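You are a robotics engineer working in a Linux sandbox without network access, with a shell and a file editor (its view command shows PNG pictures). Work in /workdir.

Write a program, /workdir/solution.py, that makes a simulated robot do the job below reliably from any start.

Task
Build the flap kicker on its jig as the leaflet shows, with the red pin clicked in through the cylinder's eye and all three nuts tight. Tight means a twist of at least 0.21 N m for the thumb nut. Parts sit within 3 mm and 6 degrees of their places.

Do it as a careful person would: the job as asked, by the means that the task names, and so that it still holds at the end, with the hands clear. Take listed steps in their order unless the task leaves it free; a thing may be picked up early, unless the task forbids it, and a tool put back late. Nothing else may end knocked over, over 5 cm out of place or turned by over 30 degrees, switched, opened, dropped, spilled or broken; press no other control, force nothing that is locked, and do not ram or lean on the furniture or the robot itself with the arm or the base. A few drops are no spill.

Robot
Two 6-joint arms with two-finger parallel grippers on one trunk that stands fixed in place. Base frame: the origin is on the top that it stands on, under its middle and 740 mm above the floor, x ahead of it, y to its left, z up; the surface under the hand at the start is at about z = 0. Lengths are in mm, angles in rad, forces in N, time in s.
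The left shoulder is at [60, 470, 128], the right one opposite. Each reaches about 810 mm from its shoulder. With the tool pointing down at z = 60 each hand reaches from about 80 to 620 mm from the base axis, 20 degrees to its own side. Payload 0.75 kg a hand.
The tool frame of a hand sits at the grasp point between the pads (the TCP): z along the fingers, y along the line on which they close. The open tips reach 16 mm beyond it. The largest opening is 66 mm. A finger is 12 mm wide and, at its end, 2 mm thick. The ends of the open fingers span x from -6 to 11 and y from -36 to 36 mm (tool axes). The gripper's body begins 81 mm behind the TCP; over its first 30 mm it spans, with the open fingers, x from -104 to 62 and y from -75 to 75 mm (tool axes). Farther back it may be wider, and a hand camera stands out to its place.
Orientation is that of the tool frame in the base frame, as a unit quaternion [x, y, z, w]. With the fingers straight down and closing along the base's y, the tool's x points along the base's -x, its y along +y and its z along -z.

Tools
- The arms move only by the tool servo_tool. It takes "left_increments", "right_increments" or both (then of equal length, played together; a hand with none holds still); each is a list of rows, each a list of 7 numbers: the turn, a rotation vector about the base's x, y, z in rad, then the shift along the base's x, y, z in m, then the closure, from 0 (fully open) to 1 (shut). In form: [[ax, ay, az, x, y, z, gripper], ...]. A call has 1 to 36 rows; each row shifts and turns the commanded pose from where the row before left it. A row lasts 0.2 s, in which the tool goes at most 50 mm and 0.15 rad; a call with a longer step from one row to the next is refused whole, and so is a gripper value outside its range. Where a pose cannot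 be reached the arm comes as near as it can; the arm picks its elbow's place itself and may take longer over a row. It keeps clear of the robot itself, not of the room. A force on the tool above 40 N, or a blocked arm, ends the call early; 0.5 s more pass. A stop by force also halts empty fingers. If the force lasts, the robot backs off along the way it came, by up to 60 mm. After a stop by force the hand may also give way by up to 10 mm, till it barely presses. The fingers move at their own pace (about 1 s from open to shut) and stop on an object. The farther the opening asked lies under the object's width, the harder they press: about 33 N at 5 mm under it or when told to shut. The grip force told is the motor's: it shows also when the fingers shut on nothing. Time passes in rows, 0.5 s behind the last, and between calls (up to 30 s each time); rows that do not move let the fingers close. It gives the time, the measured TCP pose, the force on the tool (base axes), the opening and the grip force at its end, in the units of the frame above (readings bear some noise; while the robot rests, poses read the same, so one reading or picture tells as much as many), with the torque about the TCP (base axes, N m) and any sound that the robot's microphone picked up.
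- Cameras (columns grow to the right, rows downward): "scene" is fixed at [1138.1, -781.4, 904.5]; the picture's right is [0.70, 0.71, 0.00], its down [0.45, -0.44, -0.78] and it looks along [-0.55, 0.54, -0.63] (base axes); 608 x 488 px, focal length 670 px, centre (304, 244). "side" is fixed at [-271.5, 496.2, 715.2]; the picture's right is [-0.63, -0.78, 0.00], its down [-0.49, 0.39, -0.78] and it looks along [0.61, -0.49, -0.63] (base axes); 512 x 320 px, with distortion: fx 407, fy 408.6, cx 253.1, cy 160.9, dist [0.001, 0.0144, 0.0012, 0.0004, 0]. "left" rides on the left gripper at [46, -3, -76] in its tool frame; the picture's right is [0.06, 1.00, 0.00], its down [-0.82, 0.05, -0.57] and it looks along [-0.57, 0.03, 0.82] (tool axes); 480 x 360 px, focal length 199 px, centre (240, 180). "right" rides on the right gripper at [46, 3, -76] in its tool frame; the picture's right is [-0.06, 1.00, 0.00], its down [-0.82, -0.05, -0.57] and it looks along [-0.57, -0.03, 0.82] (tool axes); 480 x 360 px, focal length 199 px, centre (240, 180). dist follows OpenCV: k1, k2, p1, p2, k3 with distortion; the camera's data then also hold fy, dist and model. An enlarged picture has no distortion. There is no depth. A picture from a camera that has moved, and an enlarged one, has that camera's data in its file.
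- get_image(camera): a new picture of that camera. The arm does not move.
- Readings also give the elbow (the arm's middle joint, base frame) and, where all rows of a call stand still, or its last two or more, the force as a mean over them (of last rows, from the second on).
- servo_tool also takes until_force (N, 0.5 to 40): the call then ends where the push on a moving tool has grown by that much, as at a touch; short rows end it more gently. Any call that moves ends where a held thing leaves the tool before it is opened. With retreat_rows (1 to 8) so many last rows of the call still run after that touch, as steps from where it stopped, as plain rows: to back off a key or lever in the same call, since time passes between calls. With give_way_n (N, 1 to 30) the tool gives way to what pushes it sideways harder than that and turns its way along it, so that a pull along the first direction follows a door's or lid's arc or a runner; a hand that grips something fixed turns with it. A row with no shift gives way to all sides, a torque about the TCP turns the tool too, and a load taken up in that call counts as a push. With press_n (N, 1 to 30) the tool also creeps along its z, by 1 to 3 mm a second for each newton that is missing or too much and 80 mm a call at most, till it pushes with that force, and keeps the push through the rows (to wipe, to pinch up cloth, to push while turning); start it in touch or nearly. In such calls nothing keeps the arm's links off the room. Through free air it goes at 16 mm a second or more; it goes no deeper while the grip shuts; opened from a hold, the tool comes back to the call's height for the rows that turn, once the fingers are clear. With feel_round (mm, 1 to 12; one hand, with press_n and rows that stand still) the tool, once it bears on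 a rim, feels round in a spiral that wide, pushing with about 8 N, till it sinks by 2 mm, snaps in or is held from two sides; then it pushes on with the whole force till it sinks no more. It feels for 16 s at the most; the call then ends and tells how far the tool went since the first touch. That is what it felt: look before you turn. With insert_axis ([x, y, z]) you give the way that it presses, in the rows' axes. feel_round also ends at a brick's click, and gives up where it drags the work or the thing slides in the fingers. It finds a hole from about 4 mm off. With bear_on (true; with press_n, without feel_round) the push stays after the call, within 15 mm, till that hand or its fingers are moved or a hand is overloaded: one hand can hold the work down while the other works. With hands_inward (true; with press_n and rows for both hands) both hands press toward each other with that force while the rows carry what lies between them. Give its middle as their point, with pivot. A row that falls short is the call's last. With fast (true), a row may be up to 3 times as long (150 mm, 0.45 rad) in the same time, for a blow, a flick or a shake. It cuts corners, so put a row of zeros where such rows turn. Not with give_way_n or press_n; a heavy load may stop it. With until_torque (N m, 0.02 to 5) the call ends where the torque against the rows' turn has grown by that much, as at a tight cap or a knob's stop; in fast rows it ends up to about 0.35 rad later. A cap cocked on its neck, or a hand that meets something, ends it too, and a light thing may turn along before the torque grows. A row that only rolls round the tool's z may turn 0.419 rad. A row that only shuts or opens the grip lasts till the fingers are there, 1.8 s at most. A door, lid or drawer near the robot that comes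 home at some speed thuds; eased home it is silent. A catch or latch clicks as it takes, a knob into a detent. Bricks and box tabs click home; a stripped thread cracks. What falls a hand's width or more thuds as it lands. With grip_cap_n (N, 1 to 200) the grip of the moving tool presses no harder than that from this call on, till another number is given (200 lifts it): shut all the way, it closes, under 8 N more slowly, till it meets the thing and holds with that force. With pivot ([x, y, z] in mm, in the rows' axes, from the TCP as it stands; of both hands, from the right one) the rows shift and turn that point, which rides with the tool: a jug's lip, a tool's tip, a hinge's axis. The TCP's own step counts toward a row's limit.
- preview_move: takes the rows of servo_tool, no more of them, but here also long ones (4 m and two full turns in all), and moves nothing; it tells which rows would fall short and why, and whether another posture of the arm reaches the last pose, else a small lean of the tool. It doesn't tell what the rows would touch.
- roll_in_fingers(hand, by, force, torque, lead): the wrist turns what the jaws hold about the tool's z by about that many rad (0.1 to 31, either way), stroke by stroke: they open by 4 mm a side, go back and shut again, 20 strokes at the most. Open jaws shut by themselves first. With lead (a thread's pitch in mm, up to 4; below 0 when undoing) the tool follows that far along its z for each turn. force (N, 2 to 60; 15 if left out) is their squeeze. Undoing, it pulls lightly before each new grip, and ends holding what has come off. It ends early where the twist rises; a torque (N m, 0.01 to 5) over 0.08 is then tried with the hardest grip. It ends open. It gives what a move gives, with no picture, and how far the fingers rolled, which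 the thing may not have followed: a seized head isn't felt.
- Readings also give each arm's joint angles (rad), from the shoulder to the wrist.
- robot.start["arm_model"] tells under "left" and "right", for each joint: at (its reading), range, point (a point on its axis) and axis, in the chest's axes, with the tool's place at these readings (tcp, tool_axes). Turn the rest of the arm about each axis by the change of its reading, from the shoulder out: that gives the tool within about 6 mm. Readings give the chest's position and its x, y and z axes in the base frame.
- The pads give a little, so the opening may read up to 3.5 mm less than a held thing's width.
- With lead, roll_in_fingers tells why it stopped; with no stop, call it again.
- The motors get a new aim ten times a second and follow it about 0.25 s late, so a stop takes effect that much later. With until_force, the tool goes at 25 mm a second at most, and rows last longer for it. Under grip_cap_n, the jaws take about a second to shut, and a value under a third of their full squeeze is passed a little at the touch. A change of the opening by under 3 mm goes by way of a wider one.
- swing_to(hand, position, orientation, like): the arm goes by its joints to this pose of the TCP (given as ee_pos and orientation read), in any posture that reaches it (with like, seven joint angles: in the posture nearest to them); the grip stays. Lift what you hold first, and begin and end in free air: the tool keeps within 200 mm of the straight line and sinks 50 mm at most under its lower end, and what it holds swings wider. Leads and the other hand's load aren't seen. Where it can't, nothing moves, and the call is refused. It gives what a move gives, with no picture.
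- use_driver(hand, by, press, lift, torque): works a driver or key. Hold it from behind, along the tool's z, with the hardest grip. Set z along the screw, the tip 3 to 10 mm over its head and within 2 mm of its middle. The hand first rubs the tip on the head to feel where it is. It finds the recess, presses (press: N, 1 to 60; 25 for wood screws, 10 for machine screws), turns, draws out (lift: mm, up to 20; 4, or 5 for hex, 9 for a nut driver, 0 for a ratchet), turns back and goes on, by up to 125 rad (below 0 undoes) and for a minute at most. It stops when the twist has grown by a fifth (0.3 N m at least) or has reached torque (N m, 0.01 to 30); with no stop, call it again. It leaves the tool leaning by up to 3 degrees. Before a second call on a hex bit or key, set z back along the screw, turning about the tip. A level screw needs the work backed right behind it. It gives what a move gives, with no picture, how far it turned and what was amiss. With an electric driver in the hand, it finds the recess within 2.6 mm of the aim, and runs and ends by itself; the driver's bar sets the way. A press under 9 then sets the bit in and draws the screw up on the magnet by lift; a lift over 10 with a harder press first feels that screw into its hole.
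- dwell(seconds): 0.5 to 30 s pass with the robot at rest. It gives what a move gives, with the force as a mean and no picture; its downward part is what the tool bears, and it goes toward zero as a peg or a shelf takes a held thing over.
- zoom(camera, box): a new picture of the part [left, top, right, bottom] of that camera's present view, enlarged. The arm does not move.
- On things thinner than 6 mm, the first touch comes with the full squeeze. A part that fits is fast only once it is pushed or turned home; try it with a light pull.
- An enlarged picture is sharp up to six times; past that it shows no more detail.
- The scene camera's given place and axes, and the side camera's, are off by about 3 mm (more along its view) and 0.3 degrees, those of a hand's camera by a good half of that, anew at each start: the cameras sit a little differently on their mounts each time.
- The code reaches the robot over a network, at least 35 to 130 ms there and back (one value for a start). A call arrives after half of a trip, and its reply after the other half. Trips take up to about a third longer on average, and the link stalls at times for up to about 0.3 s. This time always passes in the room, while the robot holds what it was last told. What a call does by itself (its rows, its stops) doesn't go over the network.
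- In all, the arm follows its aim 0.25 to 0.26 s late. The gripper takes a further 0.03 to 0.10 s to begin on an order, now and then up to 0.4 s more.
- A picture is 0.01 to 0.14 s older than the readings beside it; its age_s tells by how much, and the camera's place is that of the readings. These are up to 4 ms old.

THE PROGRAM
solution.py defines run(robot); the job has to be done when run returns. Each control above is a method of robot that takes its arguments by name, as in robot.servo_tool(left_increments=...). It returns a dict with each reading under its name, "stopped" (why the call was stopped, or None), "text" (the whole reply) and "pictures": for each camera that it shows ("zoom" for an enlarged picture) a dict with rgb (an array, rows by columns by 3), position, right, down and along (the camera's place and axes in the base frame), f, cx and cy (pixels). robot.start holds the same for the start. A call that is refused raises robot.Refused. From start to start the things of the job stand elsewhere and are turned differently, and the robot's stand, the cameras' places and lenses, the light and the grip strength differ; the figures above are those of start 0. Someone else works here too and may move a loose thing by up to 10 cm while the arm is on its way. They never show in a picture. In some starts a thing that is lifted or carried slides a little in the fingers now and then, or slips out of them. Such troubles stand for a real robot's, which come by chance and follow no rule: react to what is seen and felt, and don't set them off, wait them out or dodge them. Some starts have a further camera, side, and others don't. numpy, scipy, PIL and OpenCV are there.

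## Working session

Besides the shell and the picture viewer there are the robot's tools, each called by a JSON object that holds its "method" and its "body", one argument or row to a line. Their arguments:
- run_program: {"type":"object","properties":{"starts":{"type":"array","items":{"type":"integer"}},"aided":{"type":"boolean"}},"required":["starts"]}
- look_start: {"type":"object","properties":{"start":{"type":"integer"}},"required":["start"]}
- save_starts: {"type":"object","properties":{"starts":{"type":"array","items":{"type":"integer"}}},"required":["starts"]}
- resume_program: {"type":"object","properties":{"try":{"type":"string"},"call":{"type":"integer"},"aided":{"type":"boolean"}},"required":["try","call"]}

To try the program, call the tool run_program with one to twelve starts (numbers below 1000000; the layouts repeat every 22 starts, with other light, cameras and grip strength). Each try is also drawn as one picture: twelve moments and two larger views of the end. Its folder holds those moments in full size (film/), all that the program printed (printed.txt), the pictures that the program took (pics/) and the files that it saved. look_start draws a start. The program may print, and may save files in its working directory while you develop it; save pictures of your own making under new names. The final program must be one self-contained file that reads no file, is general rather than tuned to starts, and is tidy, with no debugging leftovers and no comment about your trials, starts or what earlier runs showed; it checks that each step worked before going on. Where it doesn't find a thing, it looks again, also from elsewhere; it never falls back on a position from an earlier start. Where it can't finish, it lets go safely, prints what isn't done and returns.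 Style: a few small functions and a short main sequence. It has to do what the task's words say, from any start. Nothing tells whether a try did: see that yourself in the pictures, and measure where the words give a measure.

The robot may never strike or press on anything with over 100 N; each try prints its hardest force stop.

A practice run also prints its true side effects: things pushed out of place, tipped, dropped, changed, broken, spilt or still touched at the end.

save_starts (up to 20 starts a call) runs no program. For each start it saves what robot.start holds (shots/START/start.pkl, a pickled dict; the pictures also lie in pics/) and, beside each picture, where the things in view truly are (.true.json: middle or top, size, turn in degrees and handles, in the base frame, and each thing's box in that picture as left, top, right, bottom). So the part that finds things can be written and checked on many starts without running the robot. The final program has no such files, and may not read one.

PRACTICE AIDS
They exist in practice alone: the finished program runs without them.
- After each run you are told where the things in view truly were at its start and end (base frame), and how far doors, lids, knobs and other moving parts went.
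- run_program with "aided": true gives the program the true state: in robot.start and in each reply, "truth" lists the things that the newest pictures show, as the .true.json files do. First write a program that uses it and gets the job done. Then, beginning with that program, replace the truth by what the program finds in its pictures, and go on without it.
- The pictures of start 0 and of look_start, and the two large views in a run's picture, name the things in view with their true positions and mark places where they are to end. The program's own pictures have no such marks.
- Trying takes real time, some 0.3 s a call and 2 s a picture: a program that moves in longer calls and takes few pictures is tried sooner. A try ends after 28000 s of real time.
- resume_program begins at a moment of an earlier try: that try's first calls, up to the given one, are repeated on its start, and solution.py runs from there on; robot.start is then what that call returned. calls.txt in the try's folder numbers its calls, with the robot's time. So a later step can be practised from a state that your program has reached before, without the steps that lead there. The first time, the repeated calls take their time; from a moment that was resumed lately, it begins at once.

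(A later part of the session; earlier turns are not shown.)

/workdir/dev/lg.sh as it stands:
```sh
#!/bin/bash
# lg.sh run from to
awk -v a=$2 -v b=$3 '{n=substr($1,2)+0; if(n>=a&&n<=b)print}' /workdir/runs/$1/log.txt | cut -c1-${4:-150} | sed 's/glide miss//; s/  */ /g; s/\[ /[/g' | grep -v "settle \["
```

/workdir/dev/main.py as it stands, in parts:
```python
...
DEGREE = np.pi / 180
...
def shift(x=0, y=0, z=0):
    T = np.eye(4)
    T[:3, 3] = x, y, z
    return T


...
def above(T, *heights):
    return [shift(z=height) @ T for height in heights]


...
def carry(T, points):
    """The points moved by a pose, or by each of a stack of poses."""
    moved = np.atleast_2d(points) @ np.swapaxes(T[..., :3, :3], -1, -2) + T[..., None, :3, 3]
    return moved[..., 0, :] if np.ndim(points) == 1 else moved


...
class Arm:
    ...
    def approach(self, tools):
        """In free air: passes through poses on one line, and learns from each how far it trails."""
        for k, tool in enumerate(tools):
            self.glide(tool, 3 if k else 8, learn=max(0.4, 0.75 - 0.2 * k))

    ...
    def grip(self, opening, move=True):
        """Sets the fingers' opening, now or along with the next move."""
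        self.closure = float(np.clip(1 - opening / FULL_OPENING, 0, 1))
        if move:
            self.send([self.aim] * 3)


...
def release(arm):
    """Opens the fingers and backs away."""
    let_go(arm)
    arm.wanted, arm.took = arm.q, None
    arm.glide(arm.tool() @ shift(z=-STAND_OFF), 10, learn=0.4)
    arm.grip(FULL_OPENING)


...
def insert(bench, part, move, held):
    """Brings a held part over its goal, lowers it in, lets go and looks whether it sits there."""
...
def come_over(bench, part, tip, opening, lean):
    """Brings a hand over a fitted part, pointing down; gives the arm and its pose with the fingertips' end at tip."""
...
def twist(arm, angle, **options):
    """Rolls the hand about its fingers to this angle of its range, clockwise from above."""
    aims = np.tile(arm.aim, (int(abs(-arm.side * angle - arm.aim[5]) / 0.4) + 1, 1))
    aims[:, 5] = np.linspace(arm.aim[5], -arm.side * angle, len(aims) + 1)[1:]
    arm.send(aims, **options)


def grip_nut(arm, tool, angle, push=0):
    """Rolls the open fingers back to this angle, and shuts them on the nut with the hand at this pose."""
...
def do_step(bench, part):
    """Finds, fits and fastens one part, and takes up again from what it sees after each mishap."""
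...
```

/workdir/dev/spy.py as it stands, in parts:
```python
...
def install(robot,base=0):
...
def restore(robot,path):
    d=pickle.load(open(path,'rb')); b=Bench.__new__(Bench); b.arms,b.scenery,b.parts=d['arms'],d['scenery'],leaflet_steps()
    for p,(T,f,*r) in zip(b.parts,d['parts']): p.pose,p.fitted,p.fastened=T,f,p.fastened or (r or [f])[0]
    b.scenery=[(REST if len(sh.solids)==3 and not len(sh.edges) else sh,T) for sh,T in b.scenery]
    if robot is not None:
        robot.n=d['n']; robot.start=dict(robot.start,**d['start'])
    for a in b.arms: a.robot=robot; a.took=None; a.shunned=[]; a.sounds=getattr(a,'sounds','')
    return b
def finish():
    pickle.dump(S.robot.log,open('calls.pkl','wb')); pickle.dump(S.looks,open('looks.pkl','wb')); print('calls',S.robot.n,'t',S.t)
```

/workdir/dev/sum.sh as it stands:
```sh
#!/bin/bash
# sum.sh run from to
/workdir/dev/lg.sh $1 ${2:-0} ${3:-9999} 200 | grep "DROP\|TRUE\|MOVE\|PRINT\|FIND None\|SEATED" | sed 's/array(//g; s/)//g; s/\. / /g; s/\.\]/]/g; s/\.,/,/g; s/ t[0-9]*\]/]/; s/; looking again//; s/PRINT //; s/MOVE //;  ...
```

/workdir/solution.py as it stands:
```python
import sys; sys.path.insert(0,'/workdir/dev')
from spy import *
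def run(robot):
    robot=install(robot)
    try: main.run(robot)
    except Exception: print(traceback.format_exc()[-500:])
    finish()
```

{"method": "run_program", "body": {
  "starts": [34,35,36,37,38,39,40,41]
}}

```text
start 34: the program ran to its end; ended at 916 s after 550 calls; force stops 0; side effects: none; picture: runs/028_start34/film.png
truly, at the start (base frame, mm): spacer sleeve middle [458.0, -175.0, 13.0], turned -137.0 degrees; spacer sleeve middle [153.0, -80.0, 13.0], turned 159.0 degrees; pivot bush middle [392.0, -171.0, 20.0], turned -69.0 degrees; flap finger middle [475.0, 117.0, 13.0], turned -171.0 degrees; nose roller middle [344.0, -401.0, 12.0], turned 15.0 degrees; air cylinder middle [402.0, -329.0, 18.0], turned 4.0 degrees; cheek plate middle [272.0, 305.0, 22.0], turned 13.0 degrees; lock pin middle [150.0, 151.0, 7.0], turned -18.0 degrees; thumb nut middle [271.0, 507.0, 9.0], turned -12.0 degrees; thumb nut middle [410.0, 538.0, 9.0], turned 40.0 degrees; thumb nut middle [485.0, 403.0, 9.0], turned 105.0 degrees; plywood rest middle [271.0, 308.0, 9.0], turned -77.0 degrees; pin block middle [250.0, 435.0, 17.0], turned -90.0 degrees; leaflet middle [662.0, 161.0, 133.0], turned -96.0 degrees
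truly, at the end (base frame, mm): spacer sleeve middle [288.0, 126.0, 43.0], turned 173.0 degrees; pivot bush middle [308.0, 172.0, 43.0], turned 22.0 degrees; flap finger middle [256.0, -36.0, 43.0], turned -71.0 degrees; nose roller middle [300.0, -76.0, 42.0], turned -2.0 degrees; air cylinder middle [337.0, 44.0, 47.0], turned -28.0 degrees; cheek plate middle [282.0, 50.0, 60.0], turned -90.0 degrees; lock pin middle [268.0, 80.0, 49.0], turned 85.0 degrees; thumb nut middle [287.0, 126.0, 72.0], turned -171.0 degrees; thumb nut middle [300.0, -76.0, 72.0], turned -59.0 degrees; thumb nut middle [265.0, 22.0, 72.0], turned 33.0 degrees; pin block middle [250.0, 435.0, 17.0], turned -90.0 degrees; plywood rest middle [271.0, 308.0, 9.0], turned -77.0 degrees
The flap kicker is built.
calls 550 t 916.4

start 35: the program ran to its end; ended at 939 s after 535 calls; force stops 0; side effects: none; picture: runs/028_start35/film.png
truly, at the start (base frame, mm): spacer sleeve middle [304.0, -267.0, 13.0], turned -173.0 degrees; spacer sleeve middle [355.0, -234.0, 13.0], turned -3.0 degrees; pivot bush middle [165.0, -274.0, 20.0], turned 88.0 degrees; flap finger middle [480.0, -30.0, 13.0], turned 61.0 degrees; nose roller middle [92.0, -84.0, 12.0], turned -130.0 degrees; air cylinder middle [468.0, -195.0, 18.0], turned 106.0 degrees; cheek plate middle [283.0, 205.0, 22.0], turned -5.0 degrees; lock pin middle [197.0, 83.0, 7.0], turned -17.0 degrees; thumb nut middle [621.0, 219.0, 9.0], turned 10.0 degrees; thumb nut middle [457.0, 329.0, 9.0], turned -152.0 degrees; thumb nut middle [463.0, 55.0, 9.0], turned 81.0 degrees; plywood rest middle [283.0, 208.0, 9.0], turned -95.0 degrees; pin block middle [250.0, 335.0, 17.0], turned -90.0 degrees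; leaflet middle [649.0, -81.0, 133.0], turned -93.0 degrees
truly, at the end (base frame, mm): spacer sleeve middle [287.0, 26.0, 43.0], turned -173.0 degrees; spacer sleeve middle [265.0, -77.0, 43.0], turned -33.0 degrees; pivot bush middle [307.0, 72.0, 43.0], turned 74.0 degrees; flap finger middle [255.0, -135.0, 43.0], turned -71.0 degrees; nose roller middle [300.0, -176.0, 42.0], turned -70.0 degrees; air cylinder middle [337.0, -56.0, 47.0], turned -28.0 degrees; cheek plate middle [282.0, -50.0, 60.0], turned -90.0 degrees; lock pin middle [268.0, -20.0, 49.0], turned 69.0 degrees; thumb nut middle [287.0, 26.0, 72.0], turned -150.0 degrees; thumb nut middle [265.0, -78.0, 72.0], turned 135.0 degrees; thumb nut middle [300.0, -176.0, 72.0], turned 34.0 degrees; pin block middle [250.0, 335.0, 17.0], turned -90.0 degrees; plywood rest middle [283.0, 208.0, 9.0], turned -95.0 degrees
The flap kicker is built.
calls 535 t 939.1

start 36: the program ran to its end; ended at 1095 s after 642 calls; force stops 0; side effects: none; picture: runs/028_start36/film.png
truly, at the start (base frame, mm): spacer sleeve middle [115.0, -248.0, 13.0], turned 157.0 degrees; spacer sleeve middle [416.0, -367.0, 13.0], turned -174.0 degrees; pivot bush middle [490.0, -356.0, 20.0], turned 87.0 degrees; flap finger middle [473.0, -15.0, 13.0], turned 6.0 degrees; nose roller middle [50.0, -119.0, 12.0], turned -133.0 degrees; air cylinder middle [247.0, -467.0, 18.0], turned -107.0 degrees; cheek plate middle [352.0, 189.0, 22.0], turned 1.0 degrees; lock pin middle [159.0, 314.0, 7.0], turned -79.0 degrees; thumb nut middle [383.0, 315.0, 9.0], turned -30.0 degrees; thumb nut middle [104.0, 213.0, 9.0], turned 13.0 degrees; thumb nut middle [368.0, 366.0, 9.0], turned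 -87.0 degrees; plywood rest middle [352.0, 192.0, 9.0], turned -89.0 degrees; pin block middle [250.0, 335.0, 17.0], turned -90.0 degrees; leaflet middle [637.0, 65.0, 133.0], turned -88.0 degrees
truly, at the end (base frame, mm): spacer sleeve middle [288.0, 27.0, 43.0], turned 140.0 degrees; spacer sleeve middle [265.0, -77.0, 43.0], turned -128.0 degrees; pivot bush middle [307.0, 72.0, 43.0], turned 131.0 degrees; flap finger middle [256.0, -135.0, 43.0], turned -70.0 degrees; nose roller middle [300.0, -176.0, 42.0], turned -165.0 degrees; air cylinder middle [336.0, -57.0, 47.0], turned -28.0 degrees; cheek plate middle [282.0, -50.0, 60.0], turned -90.0 degrees; lock pin middle [268.0, -20.0, 49.0], turned -36.0 degrees; thumb nut middle [300.0, -176.0, 72.0], turned 38.0 degrees; thumb nut middle [287.0, 26.0, 72.0], turned -137.0 degrees; thumb nut middle [265.0, -78.0, 72.0], turned -142.0 degrees; pin block middle [250.0, 335.0, 17.0], turned -90.0 degrees; plywood rest middle [352.0, 192.0, 9.0], turned -89.0 degrees
the left arm was stopped: stopped in row 13 (left hand): the held thing left the tool; the commanded pose is now the measured one; looking again
The flap kicker is built.
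calls 642 t 1095.1

start 37: the program ran to its end; ended at 968 s after 553 calls; force stops 0; side effects: none; picture: runs/028_start37/film.png
truly, at the start (base frame, mm): spacer sleeve middle [207.0, -160.0, 13.0], turned -170.0 degrees; spacer sleeve middle [190.0, -394.0, 13.0], turned 78.0 degrees; pivot bush middle [260.0, -335.0, 20.0], turned -110.0 degrees; flap finger middle [470.0, -346.0, 13.0], turned 64.0 degrees; nose roller middle [75.0, -212.0, 12.0], turned -101.0 degrees; air cylinder middle [385.0, -397.0, 18.0], turned -97.0 degrees; cheek plate middle [395.0, 191.0, 22.0], turned 2.0 degrees; lock pin middle [80.0, 142.0, 7.0], turned -101.0 degrees; thumb nut middle [351.0, 328.0, 9.0], turned 34.0 degrees; thumb nut middle [479.0, 72.0, 9.0], turned -163.0 degrees; thumb nut middle [121.0, 32.0, 9.0], turned -79.0 degrees; plywood rest middle [395.0, 194.0, 9.0], turned -88.0 degrees; pin block middle [250.0, 335.0, 17.0], turned -90.0 degrees; leaflet middle [671.0, -38.0, 133.0], turned -88.0 degrees
truly, at the end (base frame, mm): spacer sleeve middle [265.0, -77.0, 43.0], turned -111.0 degrees; spacer sleeve middle [287.0, 26.0, 43.0], turned -149.0 degrees; pivot bush middle [307.0, 72.0, 43.0], turned -96.0 degrees; flap finger middle [255.0, -135.0, 43.0], turned -71.0 degrees; nose roller middle [301.0, -176.0, 42.0], turned -124.0 degrees; air cylinder middle [337.0, -57.0, 47.0], turned -28.0 degrees; cheek plate middle [282.0, -50.0, 60.0], turned -90.0 degrees; lock pin middle [268.0, -20.0, 49.0], turned 26.0 degrees; thumb nut middle [287.0, 26.0, 72.0], turned -9.0 degrees; thumb nut middle [300.0, -176.0, 72.0], turned -176.0 degrees; thumb nut middle [265.0, -78.0, 72.0], turned -92.0 degrees; pin block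 middle [250.0, 335.0, 17.0], turned -90.0 degrees; plywood rest middle [395.0, 194.0, 9.0], turned -88.0 degrees
the nut is not where it was; looking again
The flap kicker is built.
calls 553 t 967.5

start 38: the program ran to its end; ended at 1019 s after 595 calls; force stops 0; side effects: none; picture: runs/028_start38/film.png
truly, at the start (base frame, mm): spacer sleeve middle [302.0, -287.0, 13.0], turned 12.0 degrees; spacer sleeve middle [141.0, -116.0, 13.0], turned 109.0 degrees; pivot bush middle [314.0, -402.0, 20.0], turned -72.0 degrees; flap finger middle [429.0, -157.0, 13.0], turned -123.0 degrees; nose roller middle [251.0, -438.0, 12.0], turned -4.0 degrees; air cylinder middle [434.0, -304.0, 18.0], turned -121.0 degrees; cheek plate middle [298.0, 130.0, 22.0], turned -10.0 degrees; lock pin middle [364.0, 260.0, 7.0], turned -162.0 degrees; thumb nut middle [194.0, 359.0, 9.0], turned 43.0 degrees; thumb nut middle [469.0, 297.0, 9.0], turned 142.0 degrees; thumb nut middle [128.0, 251.0, 9.0], turned 142.0 degrees; plywood rest middle [299.0, 133.0, 9.0], turned -100.0 degrees; pin block middle [200.0, 285.0, 17.0], turned -90.0 degrees; leaflet middle [623.0, -46.0, 133.0], turned -87.0 degrees
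truly, at the end (base frame, mm): spacer sleeve middle [215.0, -128.0, 43.0], turned -16.0 degrees; spacer sleeve middle [238.0, -24.0, 43.0], turned 154.0 degrees; pivot bush middle [258.0, 22.0, 43.0], turned -14.0 degrees; flap finger middle [206.0, -185.0, 43.0], turned -71.0 degrees; nose roller middle [250.0, -225.0, 42.0], turned 40.0 degrees; air cylinder middle [287.0, -106.0, 47.0], turned -28.0 degrees; cheek plate middle [232.0, -100.0, 60.0], turned -90.0 degrees; lock pin middle [218.0, -70.0, 49.0], turned 46.0 degrees; thumb nut middle [215.0, -128.0, 72.0], turned -151.0 degrees; thumb nut middle [250.0, -226.0, 72.0], turned 158.0 degrees; thumb nut middle [237.0, -24.0, 72.0], turned 180.0 degrees; pin block middle [200.0, 285.0, 17.0], turned -90.0 degrees; plywood rest middle [299.0, 133.0, 9.0], turned -100.0 degrees
the cylinder slipped out; looking again
The flap kicker is built.
calls 595 t 1019.2

start 39: the program ran to its end; ended at 932 s after 532 calls; force stops 0; side effects: none; picture: runs/028_start39/film.png
truly, at the start (base frame, mm): spacer sleeve middle [210.0, -31.0, 13.0], turned -18.0 degrees; spacer sleeve middle [251.0, -465.0, 13.0], turned 90.0 degrees; pivot bush middle [306.0, -364.0, 20.0], turned 149.0 degrees; flap finger middle [162.0, -252.0, 13.0], turned 4.0 degrees; nose roller middle [530.0, -266.0, 12.0], turned 147.0 degrees; air cylinder middle [436.0, -377.0, 18.0], turned -156.0 degrees; cheek plate middle [341.0, 186.0, 22.0], turned 3.0 degrees; lock pin middle [330.0, 317.0, 7.0], turned 177.0 degrees; thumb nut middle [597.0, 198.0, 9.0], turned 21.0 degrees; thumb nut middle [139.0, 25.0, 9.0], turned -64.0 degrees; thumb nut middle [510.0, 319.0, 9.0], turned 13.0 degrees; plywood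 rest middle [341.0, 189.0, 9.0], turned -87.0 degrees; pin block middle [250.0, 335.0, 17.0], turned -90.0 degrees; leaflet middle [687.0, -62.0, 133.0], turned -90.0 degrees
truly, at the end (base frame, mm): spacer sleeve middle [266.0, -78.0, 43.0], turned -121.0 degrees; spacer sleeve middle [287.0, 26.0, 43.0], turned 150.0 degrees; pivot bush middle [308.0, 72.0, 43.0], turned -166.0 degrees; flap finger middle [256.0, -135.0, 43.0], turned -71.0 degrees; nose roller middle [301.0, -176.0, 42.0], turned 132.0 degrees; air cylinder middle [336.0, -56.0, 47.0], turned -28.0 degrees; cheek plate middle [283.0, -50.0, 60.0], turned -90.0 degrees; lock pin middle [268.0, -20.0, 49.0], turned 55.0 degrees; thumb nut middle [265.0, -78.0, 72.0], turned 4.0 degrees; thumb nut middle [300.0, -176.0, 72.0], turned -107.0 degrees; thumb nut middle [287.0, 26.0, 72.0], turned -60.0 degrees; pin block middle [250.0, 335.0, 17.0], turned -90.0 degrees; plywood rest middle [341.0, 189.0, 9.0], turned -87.0 degrees
The flap kicker is built.
calls 532 t 932.2

start 40: the program ran to its end; ended at 952 s after 581 calls; force stops 0; side effects: none; picture: runs/028_start40/film.png
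truly, at the start (base frame, mm): spacer sleeve middle [127.0, -133.0, 13.0], turned -154.0 degrees; spacer sleeve middle [481.0, -482.0, 13.0], turned 9.0 degrees; pivot bush middle [193.0, -304.0, 20.0], turned -26.0 degrees; flap finger middle [259.0, -491.0, 13.0], turned -37.0 degrees; nose roller middle [455.0, -391.0, 12.0], turned -36.0 degrees; air cylinder middle [361.0, -422.0, 18.0], turned -80.0 degrees; cheek plate middle [302.0, 106.0, 22.0], turned 2.0 degrees; lock pin middle [429.0, 310.0, 7.0], turned -160.0 degrees; thumb nut middle [366.0, 323.0, 9.0], turned -2.0 degrees; thumb nut middle [545.0, 268.0, 9.0], turned 176.0 degrees; thumb nut middle [364.0, 202.0, 9.0], turned -95.0 degrees; plywood rest middle [302.0, 109.0, 9.0], turned -88.0 degrees; pin block middle [250.0, 235.0, 17.0], turned -90.0 degrees; leaflet middle [629.0, -202.0, 133.0], turned -88.0 degrees
truly, at the end (base frame, mm): spacer sleeve middle [288.0, -74.0, 43.0], turned -168.0 degrees; spacer sleeve middle [265.0, -178.0, 43.0], turned 84.0 degrees; pivot bush middle [307.0, -28.0, 43.0], turned 18.0 degrees; flap finger middle [256.0, -235.0, 43.0], turned -70.0 degrees; nose roller middle [301.0, -275.0, 42.0], turned -52.0 degrees; air cylinder middle [336.0, -156.0, 47.0], turned -28.0 degrees; cheek plate middle [282.0, -150.0, 60.0], turned -90.0 degrees; lock pin middle [268.0, -120.0, 49.0], turned 39.0 degrees; thumb nut middle [265.0, -178.0, 72.0], turned 78.0 degrees; thumb nut middle [300.0, -276.0, 72.0], turned 30.0 degrees; thumb nut middle [287.0, -74.0, 72.0], turned -89.0 degrees; pin block middle [250.0, 235.0, 17.0], turned -90.0 degrees; plywood rest middle [302.0, 109.0, 9.0], turned -88.0 degrees
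the nut is not where it was; looking again
The flap kicker is built.
calls 581 t 952.1

start 41: the program ran to its end; ended at 932 s after 554 calls; force stops 0; side effects: none; picture: runs/028_start41/film.png
truly, at the start (base frame, mm): spacer sleeve middle [451.0, -295.0, 13.0], turned 115.0 degrees; spacer sleeve middle [262.0, -328.0, 13.0], turned -12.0 degrees; pivot bush middle [358.0, -187.0, 20.0], turned 73.0 degrees; flap finger middle [456.0, -118.0, 13.0], turned 0.0 degrees; nose roller middle [493.0, -223.0, 12.0], turned -97.0 degrees; air cylinder middle [210.0, -269.0, 18.0], turned 88.0 degrees; cheek plate middle [307.0, 332.0, 22.0], turned -1.0 degrees; lock pin middle [126.0, 102.0, 7.0], turned 138.0 degrees; thumb nut middle [83.0, 182.0, 9.0], turned 100.0 degrees; thumb nut middle [480.0, 58.0, 9.0], turned -52.0 degrees; thumb nut middle [428.0, 236.0, 9.0], turned -22.0 degrees; plywood rest middle [308.0, 335.0, 9.0], turned -91.0 degrees; pin block middle [250.0, 435.0, 17.0], turned -90.0 degrees; leaflet middle [656.0, 15.0, 133.0], turned -88.0 degrees
truly, at the end (base frame, mm): spacer sleeve middle [287.0, 126.0, 43.0], turned 130.0 degrees; spacer sleeve middle [265.0, 22.0, 43.0], turned 62.0 degrees; pivot bush middle [307.0, 172.0, 43.0], turned 29.0 degrees; flap finger middle [255.0, -35.0, 43.0], turned -70.0 degrees; nose roller middle [300.0, -75.0, 42.0], turned -90.0 degrees; air cylinder middle [337.0, 44.0, 47.0], turned -28.0 degrees; cheek plate middle [282.0, 50.0, 60.0], turned -90.0 degrees; lock pin middle [268.0, 80.0, 49.0], turned 108.0 degrees; thumb nut middle [287.0, 126.0, 72.0], turned 78.0 degrees; thumb nut middle [300.0, -76.0, 72.0], turned -108.0 degrees; thumb nut middle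 [265.0, 22.0, 72.0], turned -176.0 degrees; pin block middle [250.0, 435.0, 17.0], turned -90.0 degrees; plywood rest middle [307.0, 335.0, 9.0], turned -91.0 degrees
The flap kicker is built.
calls 554 t 931.8
```

```bash
cd /workdir; for s in 34 35 36 37 38 39 40 41; do echo "== $s"; grep -h "TW\|CHECKPOINT [89]\|CHECKPOINT 10\|TROUBLE" runs/028_start$s/log.txt | awk '/TW/{printf "%s ",$4; next} /CHECKPOINT/{printf "\n  nut: "; next} {if ($0 !~ /torque/) print "\n" substr($0,1,150)}'; echo; done
```

```text
== 34

  nut: 0.13 0.36 0.4 0.4 0.27 
  nut: 0.3 0.44 0.43 0.15 
  nut: 0.17 0.2 0.4 0.42 0.36 
== 35

  nut: 0.33 0.43 0.49 
  nut: 0.37 0.56 
  nut: 0.35 0.5 
== 36

  nut: 
[307 t542] TROUBLE the left arm was stopped: stopped in row 13 (left hand): the held thing left the tool; the commanded pose is now the measured one
0.42 0.34 0.25 0.15 0.28 0.44 0.38 0.37 
  nut: 0.43 0.51 
  nut: 0.42 0.19 0.25 
== 37

  nut: 0.43 0.25 
  nut: 
[351 t627] TROUBLE the nut is not where it was
0.38 0.4 0.29 
  nut: 0.26 0.4 0.44 0.27 0.31 
== 38

[176 t313] TROUBLE the cylinder slipped out

  nut: 0.38 0.44 0.24 0.31 
  nut: 0.32 0.25 0.19 0.35 0.56 
  nut: 0.45 0.4 0.35 0.22 0.19 0.51 
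== 39

  nut: 0.21 0.34 0.42 0.48 
  nut: 0.2 0.37 0.61 
  nut: 0.44 0.33 0.29 0.46 
== 40

  nut: 0.31 0.37 0.43 0.45 0.38 
  nut: 
[365 t606] TROUBLE the nut is not where it was
0.47 
  nut: 0.49 
== 41

  nut: 0.24 0.43 0.52 
  nut: 0.27 0.35 0.41 0.48 
  nut: 0.43 0.58 
```

View /workdir/runs/028_start34/film.png

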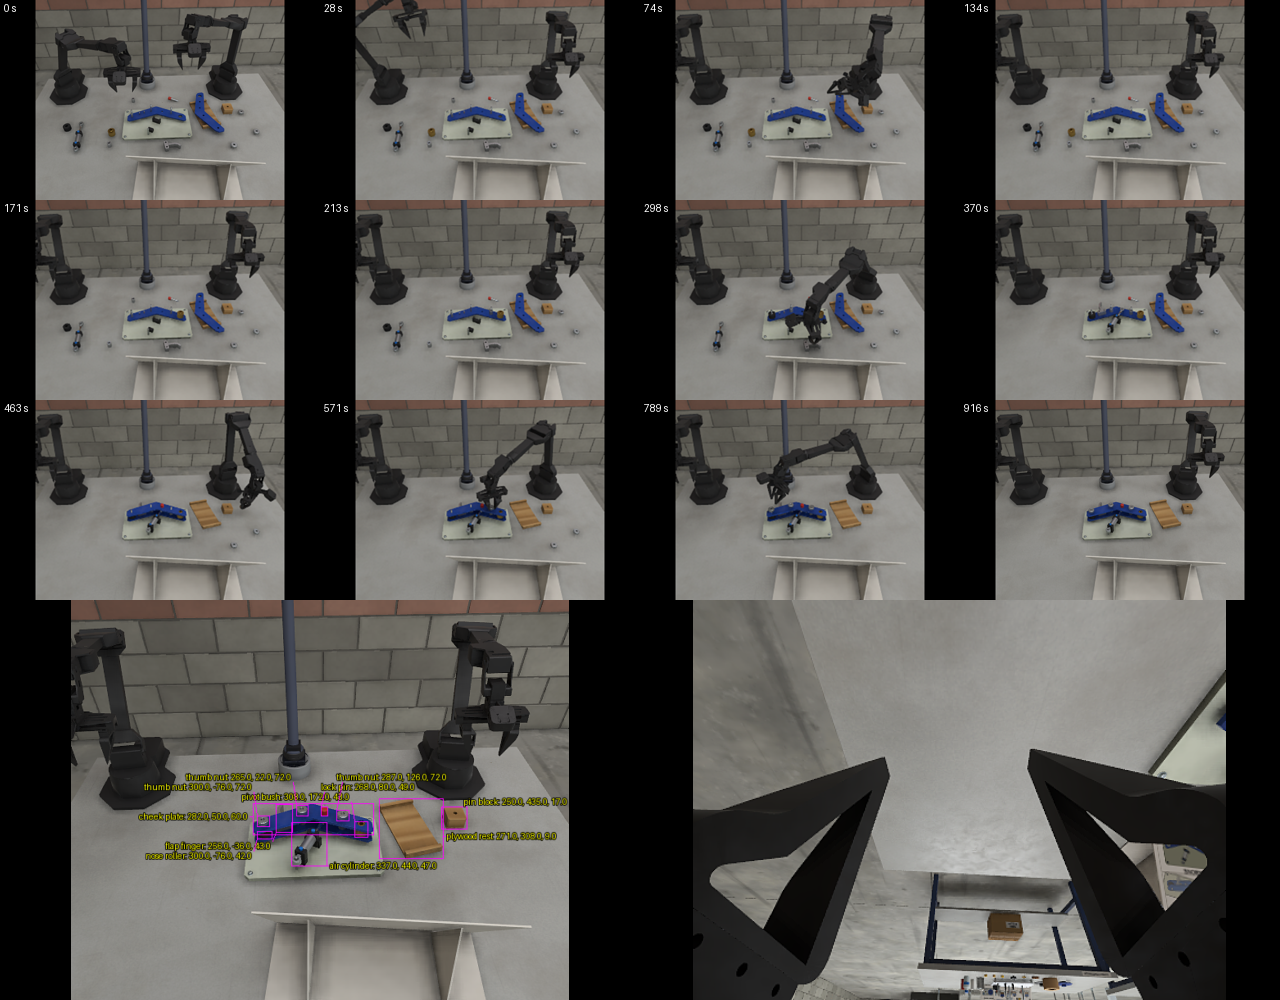

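```bash
cd /workdir; dev/sum.sh 028_start34 | head -30; cat dev/res.sh; cat dev/harness.py; cat dev/lab.py | head -40
```

```text
[46] bush right tilt 35 35 [136 -222 0] [52 122 23] True
[67] SEATED True 0.0
[67] sleeve left tilt 5 5 [-104 -130 0] [32 76 30] True
[95] SEATED True 0.0
[95] sleeve right tilt 0 0 [201 -226 26] [10 -28 56] True
[123] SEATED True 0.0
[123] roller right tilt 0 0 [88 -451 0] [45 -126 30] True
[151] SEATED True 0.0
[151] flap finger left tilt 0 0 [222 40 0] [27 -76 30] True
[174] SEATED True 0.0
[174] cylinder right tilt 8 8 [69 -386 0] [13 30 29] True
[199] SEATED True 0.0
[199] top plate left tilt 0 0 [21 230 18] [0 0 56] True
[223] SEATED True 0.0
[223] pin left tilt 43 40 [-111 89 9] [13 30 84] True
[245] SEATED True 20.0
[262] SEATED True 6.3
[262] nut left tilt 5 5 [12 459 0] [32 76 72] True
[281] SEATED True 6.1
[353] SEATED True 0.0
[353] nut left tilt 0 0 [226 353 0] [10 -28 72] True
[372] SEATED True 6.3
[443] SEATED True 1.8
[443] nut left tilt 15 15 [148 489 0] [45 -126 72] True
[474] SEATED True 7.5
[548] SEATED True 0.0
#!/bin/bash
# res.sh run k to : solution.py resumes at checkpoint k
cd /workdir; dev/build.sh; sed "s/RUN/$1/; s/ckK/ck$2/; s/FROM/$2/; s/TO/$3/" dev/resume.py > solution.py; grep "CHECKPOINT $2\$" runs/$1/log.txt
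import sys,time,pickle,copy,traceback
sys.path.insert(0,'/workdir/dev')
import numpy as np
np.set_printoptions(precision=2,suppress=True,linewidth=200)
class Rec:
    """logs every call (without pixels)"""
    def __init__(s,robot): s._r=robot; s.start=robot.start; s.Refused=robot.Refused; s.log=[]; s.n=0
    def __getstate__(s): return {'start':s.start}
    def __getattr__(s,name):
        if name.startswith('_'): raise AttributeError(name)
        f=getattr(s._r,name)
        def call(**kw):
            t=time.time(); r=f(**kw); s.n+=1
            s.log.append((name,kw,{k:v for k,v in r.items() if k!='pictures'},time.time()-t)); return r
        return call
    def save(s):
        pickle.dump(s.log,open('calls.pkl','wb'))
        for n in {l[0] for l in s.log}: print('calls',n,sum(l[0]==n for l in s.log),round(sum(l[3] for l in s.log if l[0]==n)),'s')
import sys; sys.path.insert(0,'/workdir/dev')
from spy import *
NAMES={'top plate':'cheek plate','cylinder':'air cylinder','bush':'pivot bush','flap finger':'flap finger','pin':'lock pin','roller':'nose roller','nut':'thumb nut','sleeve':'spacer sleeve'}
def run(robot):
    robot=install(robot)
    rng=np.random.default_rng(int(abs(robot.start['left_ee_pos'][0])*1000+abs(robot.start['right_ee_pos'][1])*77))
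    lift=main.lift_clear; dropped=set()
    def drop(arm,part):
        lift(arm,part)
        if sys._getframe(1).f_code.co_name!='pick' or id(part) in dropped: return
        dropped.add(id(part)); bench=sys._getframe(1).f_locals['bench']; room=bench.room(); T=arm.tool(); c=shift(*carry(T,PAD))
        big=part.kind is PLATE
        for k in range(200):
            a=rng.uniform(0,2*np.pi); ang=rng.uniform(*((3,12) if big else (30,75) if k<150 else (5,30)))*DEGREE
            if part.kind is CYLINDER:
                ax=(arm.took.pose[:3,0])*rng.choice([-1,1])+rng.normal(0,.15,3)
            else: ax=np.array([np.cos(a),np.sin(a),0])
            T2=c@to_pose([*(ang*ax),0,0,0])@inv(c)@T
            if rate(arm,T2[None],room,hand_points(66))[0]<1000 and abs(arm.joints(T2)-arm.q).max()<1.6: break
        else: return
        arm.glide(T2,8); L('DROP',part.kind.name,round(ang/DEGREE)); arm.grip(66); arm.glide(arm.tool()@shift(z=-30),10); arm.grip(0)
    main.lift_clear=drop
    def fake(bench,part): part.fastened=True
    main.tighten_nut=fake
    def a_search(r,bench,part):
        arm=next(a for a in bench.arms if not a.parked); tr=robot.get_image(camera=arm.name)['truth']; base=bench.arms[0].base
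        L('TRUE',[(carry(base,np.array(t['centre'],float)).round(),t['yaw'],t.get('tilt')) for t in tr if t['name']==NAMES[part.kind.name]],'seen',carry(part.pose,part.kind.middle).round(),round(np.arccos(np.clip(part.pose[2,2],-1,1))/DEGREE))
    wrap(main,'search',a_search)
    main.print=lambda *a: L('PRINT',*a) if 'again' in str(a) else print(*a)
    try: main.run(robot)
    except Exception: print(traceback.format_exc()[-500:])
    finish()
```

```bash
cd /workdir; dev/lg.sh 028_start36 285 345 | cut -c1-170 | head -70; echo; dev/lg.sh 028_start38 165 200 | cut -c1-170 | head -50
```

```text
[285 t508] approach [-0. -0.4 1.9] z 129.3 F [1. 2. 2.]
[286 t510] press_pin [-0.2 -0.2 0. ] z 120.4 F [1. -0. 2.]
[287 t511] press_pin [0.1 0.6 2.3] z 118.7 F [1. 1. 5.]
[288 t512] press_pin [-0.4 1.6 4. ] z 116.4 F [2. 3. 10.]
[289 t513] press_pin [-0.6 1.3 6.6] z 115.0 F [-0. -2. 9.]
[290 t514] press_pin [-0.4 1.9 8.3] z 112.8 F [1. 1. 11.]
[291 t515] press_pin [-0.8 0.9 7.7] z 108.1 F [1. 2. 10.]
[292 t516] press_pin [-0.8 1. 8.2] z 104.6 F [2. 1. 10.]
[293 t517] press_pin [-0.9 1.6 9.1] z 101.6 F [0. 1. 10.]
[294 t518] reply {'heard': 'snap'}
[294 t518] press_pin [-1.1 0.7 8.1] z 96.5 F [-0. 1. 9.]
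[295 t520] press_pin [-1.2 -1.6 -3. ] z 148.4 F [-0. -0. -4.]
[296 t522] grip 66 -> 65.6 0.0
[297 t522] <genexpr> found 0.90 rot [-0.46 0.22 0. ] xyz [-0.21 -1.03 1.21]
[297 t522] <genexpr> found 0.86 rot [-0.51 0.15 0. ] xyz [-0.25 -1.06 -5.12]
[297 t522] <genexpr> found 0.34 rot [-0.05 -0.03 0. ] xyz [0.4 -0.2 -2.86]
[297 t522] <genexpr> found 0.23 rot [-0.09 -0.12 -0. ] xyz [-0.15 -0.26 -0.54]
[297 t522] SEATED True 1.2
[297 t522] CHECKPOINT 8
[297 t522] MOVE nut left w 29.4 tilt 0 0 [-151. 264. 0.] [32. 76. 72.] True
[301 t531] see_loose found 0.90 rot [0. 0. -0.] xyz [0.08 -1.32 0.16]
[302 t533] approach [-0. -0.2 0.3] z 45.9 F [-0. -0. 4.]
[303 t535] approach [-0.3 -0.1 -0.7] z 29.9 F [2. -0. 3.]
[304 t536] approach [0.2 -0.3 -0.4] z 21.3 F [-1. -2. 3.]
[305 t537] grip 0 -> 28.0 28.3
[307 t542] reply {'stopped': 'stopped in row 13 (left hand): the held thing left the tool; the commanded pose is now the measured one', 'heard': 'thud
[307 t542] TROUBLE the left arm was stopped: stopped in row 13 (left hand): the held thing left the tool; the commanded pose is now the measured one
[308 t544] grip 42.4 -> 42.6 0.1
[312 t549] <genexpr> found 0.10 rot [-0.03 -0.01 0. ] xyz [-0.2 0.37 -0.45]
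[312 t549] <genexpr> found 0.11 rot [0. -0. -0.] xyz [-0.05 -0.12 -2.91]
[312 t549] SEATED False None
[314 t552] guesses [1.0, 1.0, 1.0, 0.99, 0.99, 0.97, 0.97, 0.96, 0.96, 0.96]
[315 t552] see_loose found 0.30 rot [0. -0. 0.88] xyz [0.5 0.34 -0.02]
[315 t552] see_loose found 0.41 rot [0.04 -3.42 -0.28] xyz [0.06 -0.08 0.16]
[316 t552] see_loose found 0.34 rot [-0. 0. 4.89] xyz [3.88 -1.01 -0.02]
[316 t552] see_loose found 0.35 rot [-0.63 1.28 3.5 ] xyz [-0.02 -1.67 4.33]
[317 t552] see_loose found 0.34 rot [0.01 -0. -6.43] xyz [0.05 -0.9 0.04]
[317 t552] see_loose found 0.50 rot [2.95 -0.32 0.29] xyz [-1.11 -0.18 7.41]
[318 t552] see_loose found 0.35 rot [0. -0. 2.1] xyz [-0.02 -0.19 0. ]
[318 t552] see_loose found 0.36 rot [0.3 -1.64 0.61] xyz [0.04 -0.93 4.88]
[319 t552] see_loose found 0.34 rot [0.01 0. 5.88] xyz [-3.06 -0.67 0.03]
[319 t552] see_loose found 0.42 rot [5.96 -0. 0.89] xyz [0.14 2.98 0.18]
[320 t552] see_loose found 0.36 rot [-0. 0. 6.14] xyz [-5.04 -0.2 0.03]
[320 t552] see_loose found 0.37 rot [-0.8 0.14 -0.58] xyz [-0.49 -0.19 0.98]
[321 t552] see_loose found 0.40 rot [0. 0.03 -0.15] xyz [-0.64 -0.44 -0.01]
[321 t552] see_loose found 0.41 rot [0. 0.24 -0.02] xyz [-0.01 -0.51 -0.52]
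[322 t552] see_loose found 0.31 rot [0.01 -0. -5.18] xyz [-5.8 0.24 -0.04]
[322 t552] see_loose found 0.36 rot [2.69 -0.08 -0.94] xyz [0.04 0.22 -0.41]
[323 t552] see_loose found 0.35 rot [0. 0.01 -0.01] xyz [-2.18 -0.53 -0. ]
[323 t552] see_loose found 0.32 rot [7.25 -0.99 0.06] xyz [0.07 0.67 -0.76]
[324 t552] see_loose found 0.31 rot [-0. 0. 10.07] xyz [1.35 0.03 0.01]
[324 t552] see_loose found 0.45 rot [2.83 0.4 -4.36] xyz [1.6 -0.92 7.5 ]
[324 t552] FIND None
[326 t561] guesses [0.98, 0.97, 0.97, 0.96, 0.95, 0.95, 0.95, 0.95, 0.95, 0.94]
[327 t561] see_loose found 0.41 rot [0. 0. 16.01] xyz [-2.04 0.51 0.02]
[327 t561] see_loose found 0.41 rot [-0.78 6.76 -0.55] xyz [-1.13 0.09 0.47]
[328 t561] see_loose found 0.38 rot [-0. -0. 6.88] xyz [-2.62 1.08 0.04]
[328 t561] see_loose found 0.40 rot [-5.81 -0.28 -12.08] xyz [0.36 2.18 -0.59]
[329 t561] see_loose found 0.36 rot [-0. 0. -1.9] xyz [-1.39 0.25 0.03]
[329 t561] see_loose found 0.39 rot [-0.15 -0.08 0.99] xyz [-0.28 0.7 4.94]
[330 t561] see_loose found 0.37 rot [-0.01 -0. 0.84] xyz [-2.58 0.12 0. ]
[330 t561] see_loose found 0.43 rot [-3.19 -0.29 -1.7 ] xyz [-2.16 -0.85 0.21]
[331 t561] see_loose found 0.25 rot [-0. -0. -1.65] xyz [2.22 -5.33 0.01]
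[331 t561] see_loose found 0.46 rot [1. 1.05 -1.13] xyz [2.62 -4.64 0.66]
[332 t561] see_loose found 0.25 rot [0. -0. 3.46] xyz [-0.32 -0.08 0.01]
[332 t561] see_loose found 0.30 rot [0.15 7.32 -3.56] xyz [-1.66 -0.18 0.45]
[333 t561] see_loose found 0.41 rot [-0. -0. -4.51] xyz [-2.9 -0.78 0.02]
[333 t561] see_loose found 0.55 rot [-5.84 0.15 -0.84] xyz [0.32 0.08 6.56]
[334 t561] see_loose found 0.22 rot [-0. 0. -7.28] xyz [-3.57 -5.12 0.04]
[334 t561] see_loose found 0.27 rot [-9.14 0.3 13.26] xyz [-0.12 0.03 5.27]

[165 t295] lower [0.2 -0.8 4.2] z 52.7 F [-1. -1. 14.]
[166 t297] grip 20.7 -> 21.2 0.1
[167 t298] release [0.5 -1.4 0.5] z 105.3 F [-1. -0. -4.]
[168 t300] grip 66 -> 65.8 0.0
[169 t300] <genexpr> found 0.93 rot [-0.38 0.4 -0.11] xyz [-0.32 0.26 1.07]
[169 t300] SEATED True 0.0
[169 t300] CHECKPOINT 5
[169 t300] MOVE cylinder right w 26 tilt 0 0 [266. -140. 0.] [13. 30. 29.] True
[171 t305] see_loose found 0.79 rot [0.01 -0.01 -0.7 ] xyz [-0.95 0.92 -0.08]
[172 t307] approach [0.2 -1.4 0.8] z 49.7 F [2. 0. 3.]
[173 t308] approach [-0.7 -0. 0. ] z 33.9 F [1. 1. 3.]
[174 t310] approach [-0.4 0.5 0.2] z 25.2 F [2. 2. 2.]
[175 t311] grip 0 -> 24.5 24.6
[176 t313] TROUBLE the cylinder slipped out
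[177 t314] grip 39 -> 39.4 0.0
[181 t320] guesses [1.17, 0.8]
[182 t320] see_loose found 0.44 rot [0.01 -0.03 -0.99] xyz [-1.71 -2.88 -0.12]
[182 t320] see_loose found 0.69 rot [-0.97 -0.73 -0.14] xyz [0.05 0.08 -7.42]
[183 t320] see_loose found 0.43 rot [-0. -0. -1.65] xyz [-0.49 -3.35 -0.19]
[183 t320] see_loose found 0.48 rot [-1.36 -0.23 0.56] xyz [0.43 0.2 -8.38]
[183 t320] FIND (array([269., -153., 2.]), array([0.01, 0.02, 1. ]))
[185 t354] guesses [1.15, 0.8]
[186 t354] see_loose found 0.71 rot [-0.03 -0.01 -1.01] xyz [0.52 -0.63 -0.05]
[187 t354] see_loose found 0.50 rot [-0.02 -0.03 0.92] xyz [1.29 -1.2 -0.45]
[187 t354] see_loose found 0.51 rot [-3.87 2.53 -0.54] xyz [-0.13 0.05 -0.07]
[187 t354] FIND (array([272., -150., -0.]), array([0., 0., 1.]))
[187 t354] MOVE cylinder right w 26 tilt 0 0 [272. -150. -0.] [13. 30. 29.] True
[190 t369] see_loose found 0.78 rot [-0.05 0.04 -0. ] xyz [-0.04 0.01 0.23]
[191 t371] approach [0. -0.8 -1. ] z 48.2 F [1. 2. 2.]
[192 t372] approach [0.5 -0.5 -0.3] z 33.9 F [0. -0. 4.]
[193 t374] approach [0.7 0.2 0.2] z 25.4 F [2. 1. 3.]
[194 t375] grip 0 -> 25.0 24.9
[197 t382] see_held found 0.83 rot [0. -0.71 -0.03] xyz [-0.58 0.26 0.41]
[198 t382] see_assembly found 0.81 rot [0.09 0.04 -0.03] xyz [0.4 -0.32 -0.39]
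[199 t383] approach [-1.2 0.9 0.3] z 82.5 F [0. 1. 0.]
[200 t384] approach [0. 1.2 0.1] z 77.2 F [0. 1. 1.]
```

```bash
cd /workdir; cat dev/resume.py; cat > dev/tight.py <<'E'
import sys; sys.path.insert(0,'/workdir/dev')
from spy import *
def run(robot):
    robot=install(robot)
    bench=restore(robot,'/workdir/runs/RUN/ck10.pkl')
    try:
        do_step(bench,bench.parts[10])
        def yaws(arm,part):
            tr=robot.get_image(camera=arm.name)['truth']; base=bench.arms[0].base
            return [{k:v for k,v in t.items() if k not in('box','name','size')} for t in tr if t['name']=='thumb nut' and norm(carry(base,np.array(t['centre'],float))[:2]-part.home[:2,3])<15]
        for part in bench.parts[8:]:
            arm,tool=come_over(bench,part,part.home@shift(z=4),40,(0,))
            print('before',yaws(arm,part))
            arm.approach(above(tool,22,9,0))
            for sign in (1,-1):
                start=np.clip(-arm.side*arm.q[5],-2,0.5); s=''
                arm.grip(40); twist(arm,start-0.3*sign); twist(arm,start); free=arm.reply[arm.name+'_ft_torque'][2]
                grip_nut(arm,tool,start); q0=arm.q[5]
                for a in np.arange(0.015,0.5,0.015 if sign>0 else 0.03):
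                    twist(arm,start+sign*a); r=arm.reply[arm.name+'_ft_torque'][2]; s+=f'{abs(arm.q[5]-q0)/DEGREE:.1f}:{r:.2f} '
                    if sign>0 and r>0.21+abs(free)+0.02: break
                arm.grip(45); print(arm.name,'free',free,'dir',sign,s); print('  after',yaws(arm,part))
            release(arm)
    except Exception: print(traceback.format_exc()[-700:])
    finish()
E
sed 's/RUN/028_start36/' dev/tight.py > solution.py; grep "CHECKPOINT 10" runs/028_start36/log.txt runs/028_start34/log.txt
```

```text
import sys; sys.path.insert(0,'/workdir/dev')
from spy import *
def run(robot):
    robot=install(robot)
    try:
        bench=restore(robot,'/workdir/runs/RUN/ckK.pkl')
        for part in bench.parts[FROM:TO]: main.do_step(bench,part)
    except Exception: print(traceback.format_exc()[-400:])
    finish()
runs/028_start36/log.txt:[543 t919] CHECKPOINT 10
runs/028_start34/log.txt:[443 t743] CHECKPOINT 10
```

{"method": "resume_program", "body": {
  "try": "028_start36",
  "call": 543,
  "aided": true
}}

```text
start 36: the program ran to its end; ended at 1106 s after 111 calls; force stops 0; side effects: none; picture: runs/029_start36/film.png
truly, at the start (base frame, mm): spacer sleeve middle [115.0, -248.0, 13.0], turned 157.0 degrees; spacer sleeve middle [416.0, -367.0, 13.0], turned -174.0 degrees; pivot bush middle [490.0, -356.0, 20.0], turned 87.0 degrees; flap finger middle [473.0, -15.0, 13.0], turned 6.0 degrees; nose roller middle [50.0, -119.0, 12.0], turned -133.0 degrees; air cylinder middle [247.0, -467.0, 18.0], turned -107.0 degrees; cheek plate middle [352.0, 189.0, 22.0], turned 1.0 degrees; lock pin middle [159.0, 314.0, 7.0], turned -79.0 degrees; thumb nut middle [383.0, 315.0, 9.0], turned -30.0 degrees; thumb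 nut middle [104.0, 213.0, 9.0], turned 13.0 degrees; thumb nut middle [368.0, 366.0, 9.0], turned -87.0 degrees; plywood rest middle [352.0, 192.0, 9.0], turned -89.0 degrees; pin block middle [250.0, 335.0, 17.0], turned -90.0 degrees; leaflet middle [637.0, 65.0, 133.0], turned -88.0 degrees
truly, at the end (base frame, mm): spacer sleeve middle [287.0, 25.0, 43.0], turned 138.0 degrees; spacer sleeve middle [265.0, -78.0, 43.0], turned -129.0 degrees; pivot bush middle [307.0, 71.0, 43.0], turned 129.0 degrees; flap finger middle [256.0, -135.0, 43.0], turned -71.0 degrees; nose roller middle [300.0, -176.0, 42.0], turned -165.0 degrees; air cylinder middle [336.0, -57.0, 47.0], turned -28.0 degrees; cheek plate middle [282.0, -51.0, 60.0], turned -90.0 degrees; lock pin middle [268.0, -20.0, 50.0], turned -42.0 degrees; thumb nut middle [300.0, -176.0, 72.0], turned 40.0 degrees; thumb nut middle [210.0, 135.0, 9.0], turned 180.0 degrees; thumb nut middle [265.0, -78.0, 72.0], turned -142.0 degrees; plywood rest middle [352.0, 192.0, 9.0], turned -89.0 degrees; pin block middle [250.0, 335.0, 17.0], turned -90.0 degrees; leaflet middle [637.0, 65.0, 133.0], turned -88.0 degrees
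before []
Traceback (most recent call last):
  File "solution.py", line 18, in run
    grip_nut(arm,tool,start); q0=arm.q[5]
    ~~~~~~~~^^^^^^^^^^^^^^^^
  File "/workdir/dev/main.py", line 1521, in grip_nut
    raise Trouble("the fingers did not close on the nut")
main.Trouble: the fingers did not close on the nut

calls 654 t 1106.2
```

```bash
cd /workdir; sed 's/RUN/028_start34/' dev/tight.py > solution.py
```

```text
(no output)
```

{"method": "resume_program", "body": {
  "try": "028_start34",
  "call": 443,
  "aided": true
}}

```text
start 34: the program ran to its end; ended at 1076 s after 280 calls; force stops 0; side effects: none; picture: runs/030_start34/film.png
truly, at the start (base frame, mm): spacer sleeve middle [458.0, -175.0, 13.0], turned -137.0 degrees; spacer sleeve middle [153.0, -80.0, 13.0], turned 159.0 degrees; pivot bush middle [392.0, -171.0, 20.0], turned -69.0 degrees; flap finger middle [475.0, 117.0, 13.0], turned -171.0 degrees; nose roller middle [344.0, -401.0, 12.0], turned 15.0 degrees; air cylinder middle [402.0, -329.0, 18.0], turned 4.0 degrees; cheek plate middle [272.0, 305.0, 22.0], turned 13.0 degrees; lock pin middle [150.0, 151.0, 7.0], turned -18.0 degrees; thumb nut middle [271.0, 507.0, 9.0], turned -12.0 degrees; thumb nut middle [410.0, 538.0, 9.0], turned 40.0 degrees; thumb nut middle [485.0, 403.0, 9.0], turned 105.0 degrees; plywood rest middle [271.0, 308.0, 9.0], turned -77.0 degrees; pin block middle [250.0, 435.0, 17.0], turned -90.0 degrees; leaflet middle [662.0, 161.0, 133.0], turned -96.0 degrees
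truly, at the end (base frame, mm): spacer sleeve middle [287.0, 126.0, 43.0], turned 173.0 degrees; pivot bush middle [307.0, 172.0, 43.0], turned 23.0 degrees; flap finger middle [256.0, -36.0, 43.0], turned -70.0 degrees; nose roller middle [300.0, -77.0, 42.0], turned 0.0 degrees; air cylinder middle [337.0, 44.0, 47.0], turned -28.0 degrees; cheek plate middle [282.0, 49.0, 60.0], turned -90.0 degrees; lock pin middle [268.0, 80.0, 49.0], turned 85.0 degrees; thumb nut middle [287.0, 126.0, 72.0], turned -148.0 degrees; thumb nut middle [300.0, -76.0, 73.0], turned -32.0 degrees; thumb nut middle [265.0, 22.0, 72.0], turned 54.0 degrees; pin block middle [250.0, 435.0, 17.0], turned -90.0 degrees; plywood rest middle [271.0, 308.0, 9.0], turned -77.0 degrees; leaflet middle [662.0, 161.0, 133.0], turned -96.0 degrees
before [{'centre': [287.0, 126.0, 72.0], 'yaw': -171.0, 'tilt': 0, 'foot_top_z': [64.0, 81.0]}]
left free 0.04 dir 1 0.4:0.21 1.2:0.18 2.5:0.07 3.3:0.17 4.0:0.17 4.4:0.25 5.6:0.19 5.9:0.30 
  after [{'centre': [287.0, 126.0, 72.0], 'yaw': -172.0, 'tilt': 0, 'foot_top_z': [64.0, 81.0]}]
left free -0.06 dir -1 0.3:-0.32 1.7:-0.41 3.3:-0.42 4.9:-0.49 7.0:-0.43 8.4:-0.50 10.4:-0.35 12.4:-0.36 13.8:-0.27 15.9:-0.25 17.4:-0.25 19.3:-0.22 20.7:-0.23 22.6:-0.18 24.3:-0.13 26.3:-0.15 27.8:-0.17 
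  after [{'centre': [287.0, 126.0, 72.0], 'yaw': -148.0, 'tilt': 0, 'foot_top_z': [64.0, 81.0]}]
before [{'centre': [265.0, 22.0, 72.0], 'yaw': 31.0, 'tilt': 0, 'foot_top_z': [64.0, 81.0]}]
left free 0.09 dir 1 0.0:0.24 0.9:0.31 1.9:0.26 2.3:0.23 3.5:0.26 4.2:0.22 5.5:0.23 6.1:0.20 7.0:0.18 7.8:0.16 8.6:0.19 9.8:0.12 10.5:0.11 11.2:0.16 12.2:0.18 13.0:0.23 13.7:0.25 14.7:0.38 
  after [{'centre': [265.0, 22.0, 72.0], 'yaw': 31.0, 'tilt': 0, 'foot_top_z': [64.0, 81.0]}]
left free -0.07 dir -1 0.4:-0.23 1.6:-0.32 3.1:-0.38 4.7:-0.44 6.5:-0.46 8.3:-0.42 10.4:-0.38 11.7:-0.37 13.9:-0.30 15.3:-0.29 17.2:-0.26 18.9:-0.27 20.8:-0.28 22.5:-0.25 24.3:-0.20 25.7:-0.25 28.1:-0.15 
  after [{'centre': [265.0, 22.0, 72.0], 'yaw': 54.0, 'tilt': 0, 'foot_top_z': [64.0, 81.0]}]
before [{'centre': [300.0, -76.0, 72.0], 'yaw': -59.0, 'tilt': 0, 'foot_top_z': [64.0, 81.0]}]
right free 0.02 dir 1 0.1:0.15 1.0:0.22 1.8:0.23 2.4:0.23 3.1:0.24 5.0:0.08 5.3:0.09 6.1:0.15 7.3:0.13 8.0:0.16 8.9:0.16 9.8:0.15 10.5:0.21 11.7:0.20 12.0:0.25 
  after [{'centre': [300.0, -76.0, 72.0], 'yaw': -59.0, 'tilt': 0, 'foot_top_z': [64.0, 81.0]}]
right free -0.04 dir -1 0.0:-0.15 1.6:-0.33 3.5:-0.31 5.0:-0.29 7.0:-0.22 8.7:-0.22 10.4:-0.23 12.1:-0.18 13.8:-0.20 15.6:-0.19 17.3:-0.17 19.2:-0.15 20.8:-0.17 22.5:-0.15 24.1:-0.17 26.3:-0.11 27.9:-0.13 
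  after [{'centre': [300.0, -76.0, 73.0], 'yaw': -32.0, 'tilt': 0, 'foot_top_z': [64.0, 81.0]}]
calls 723 t 1075.8
```

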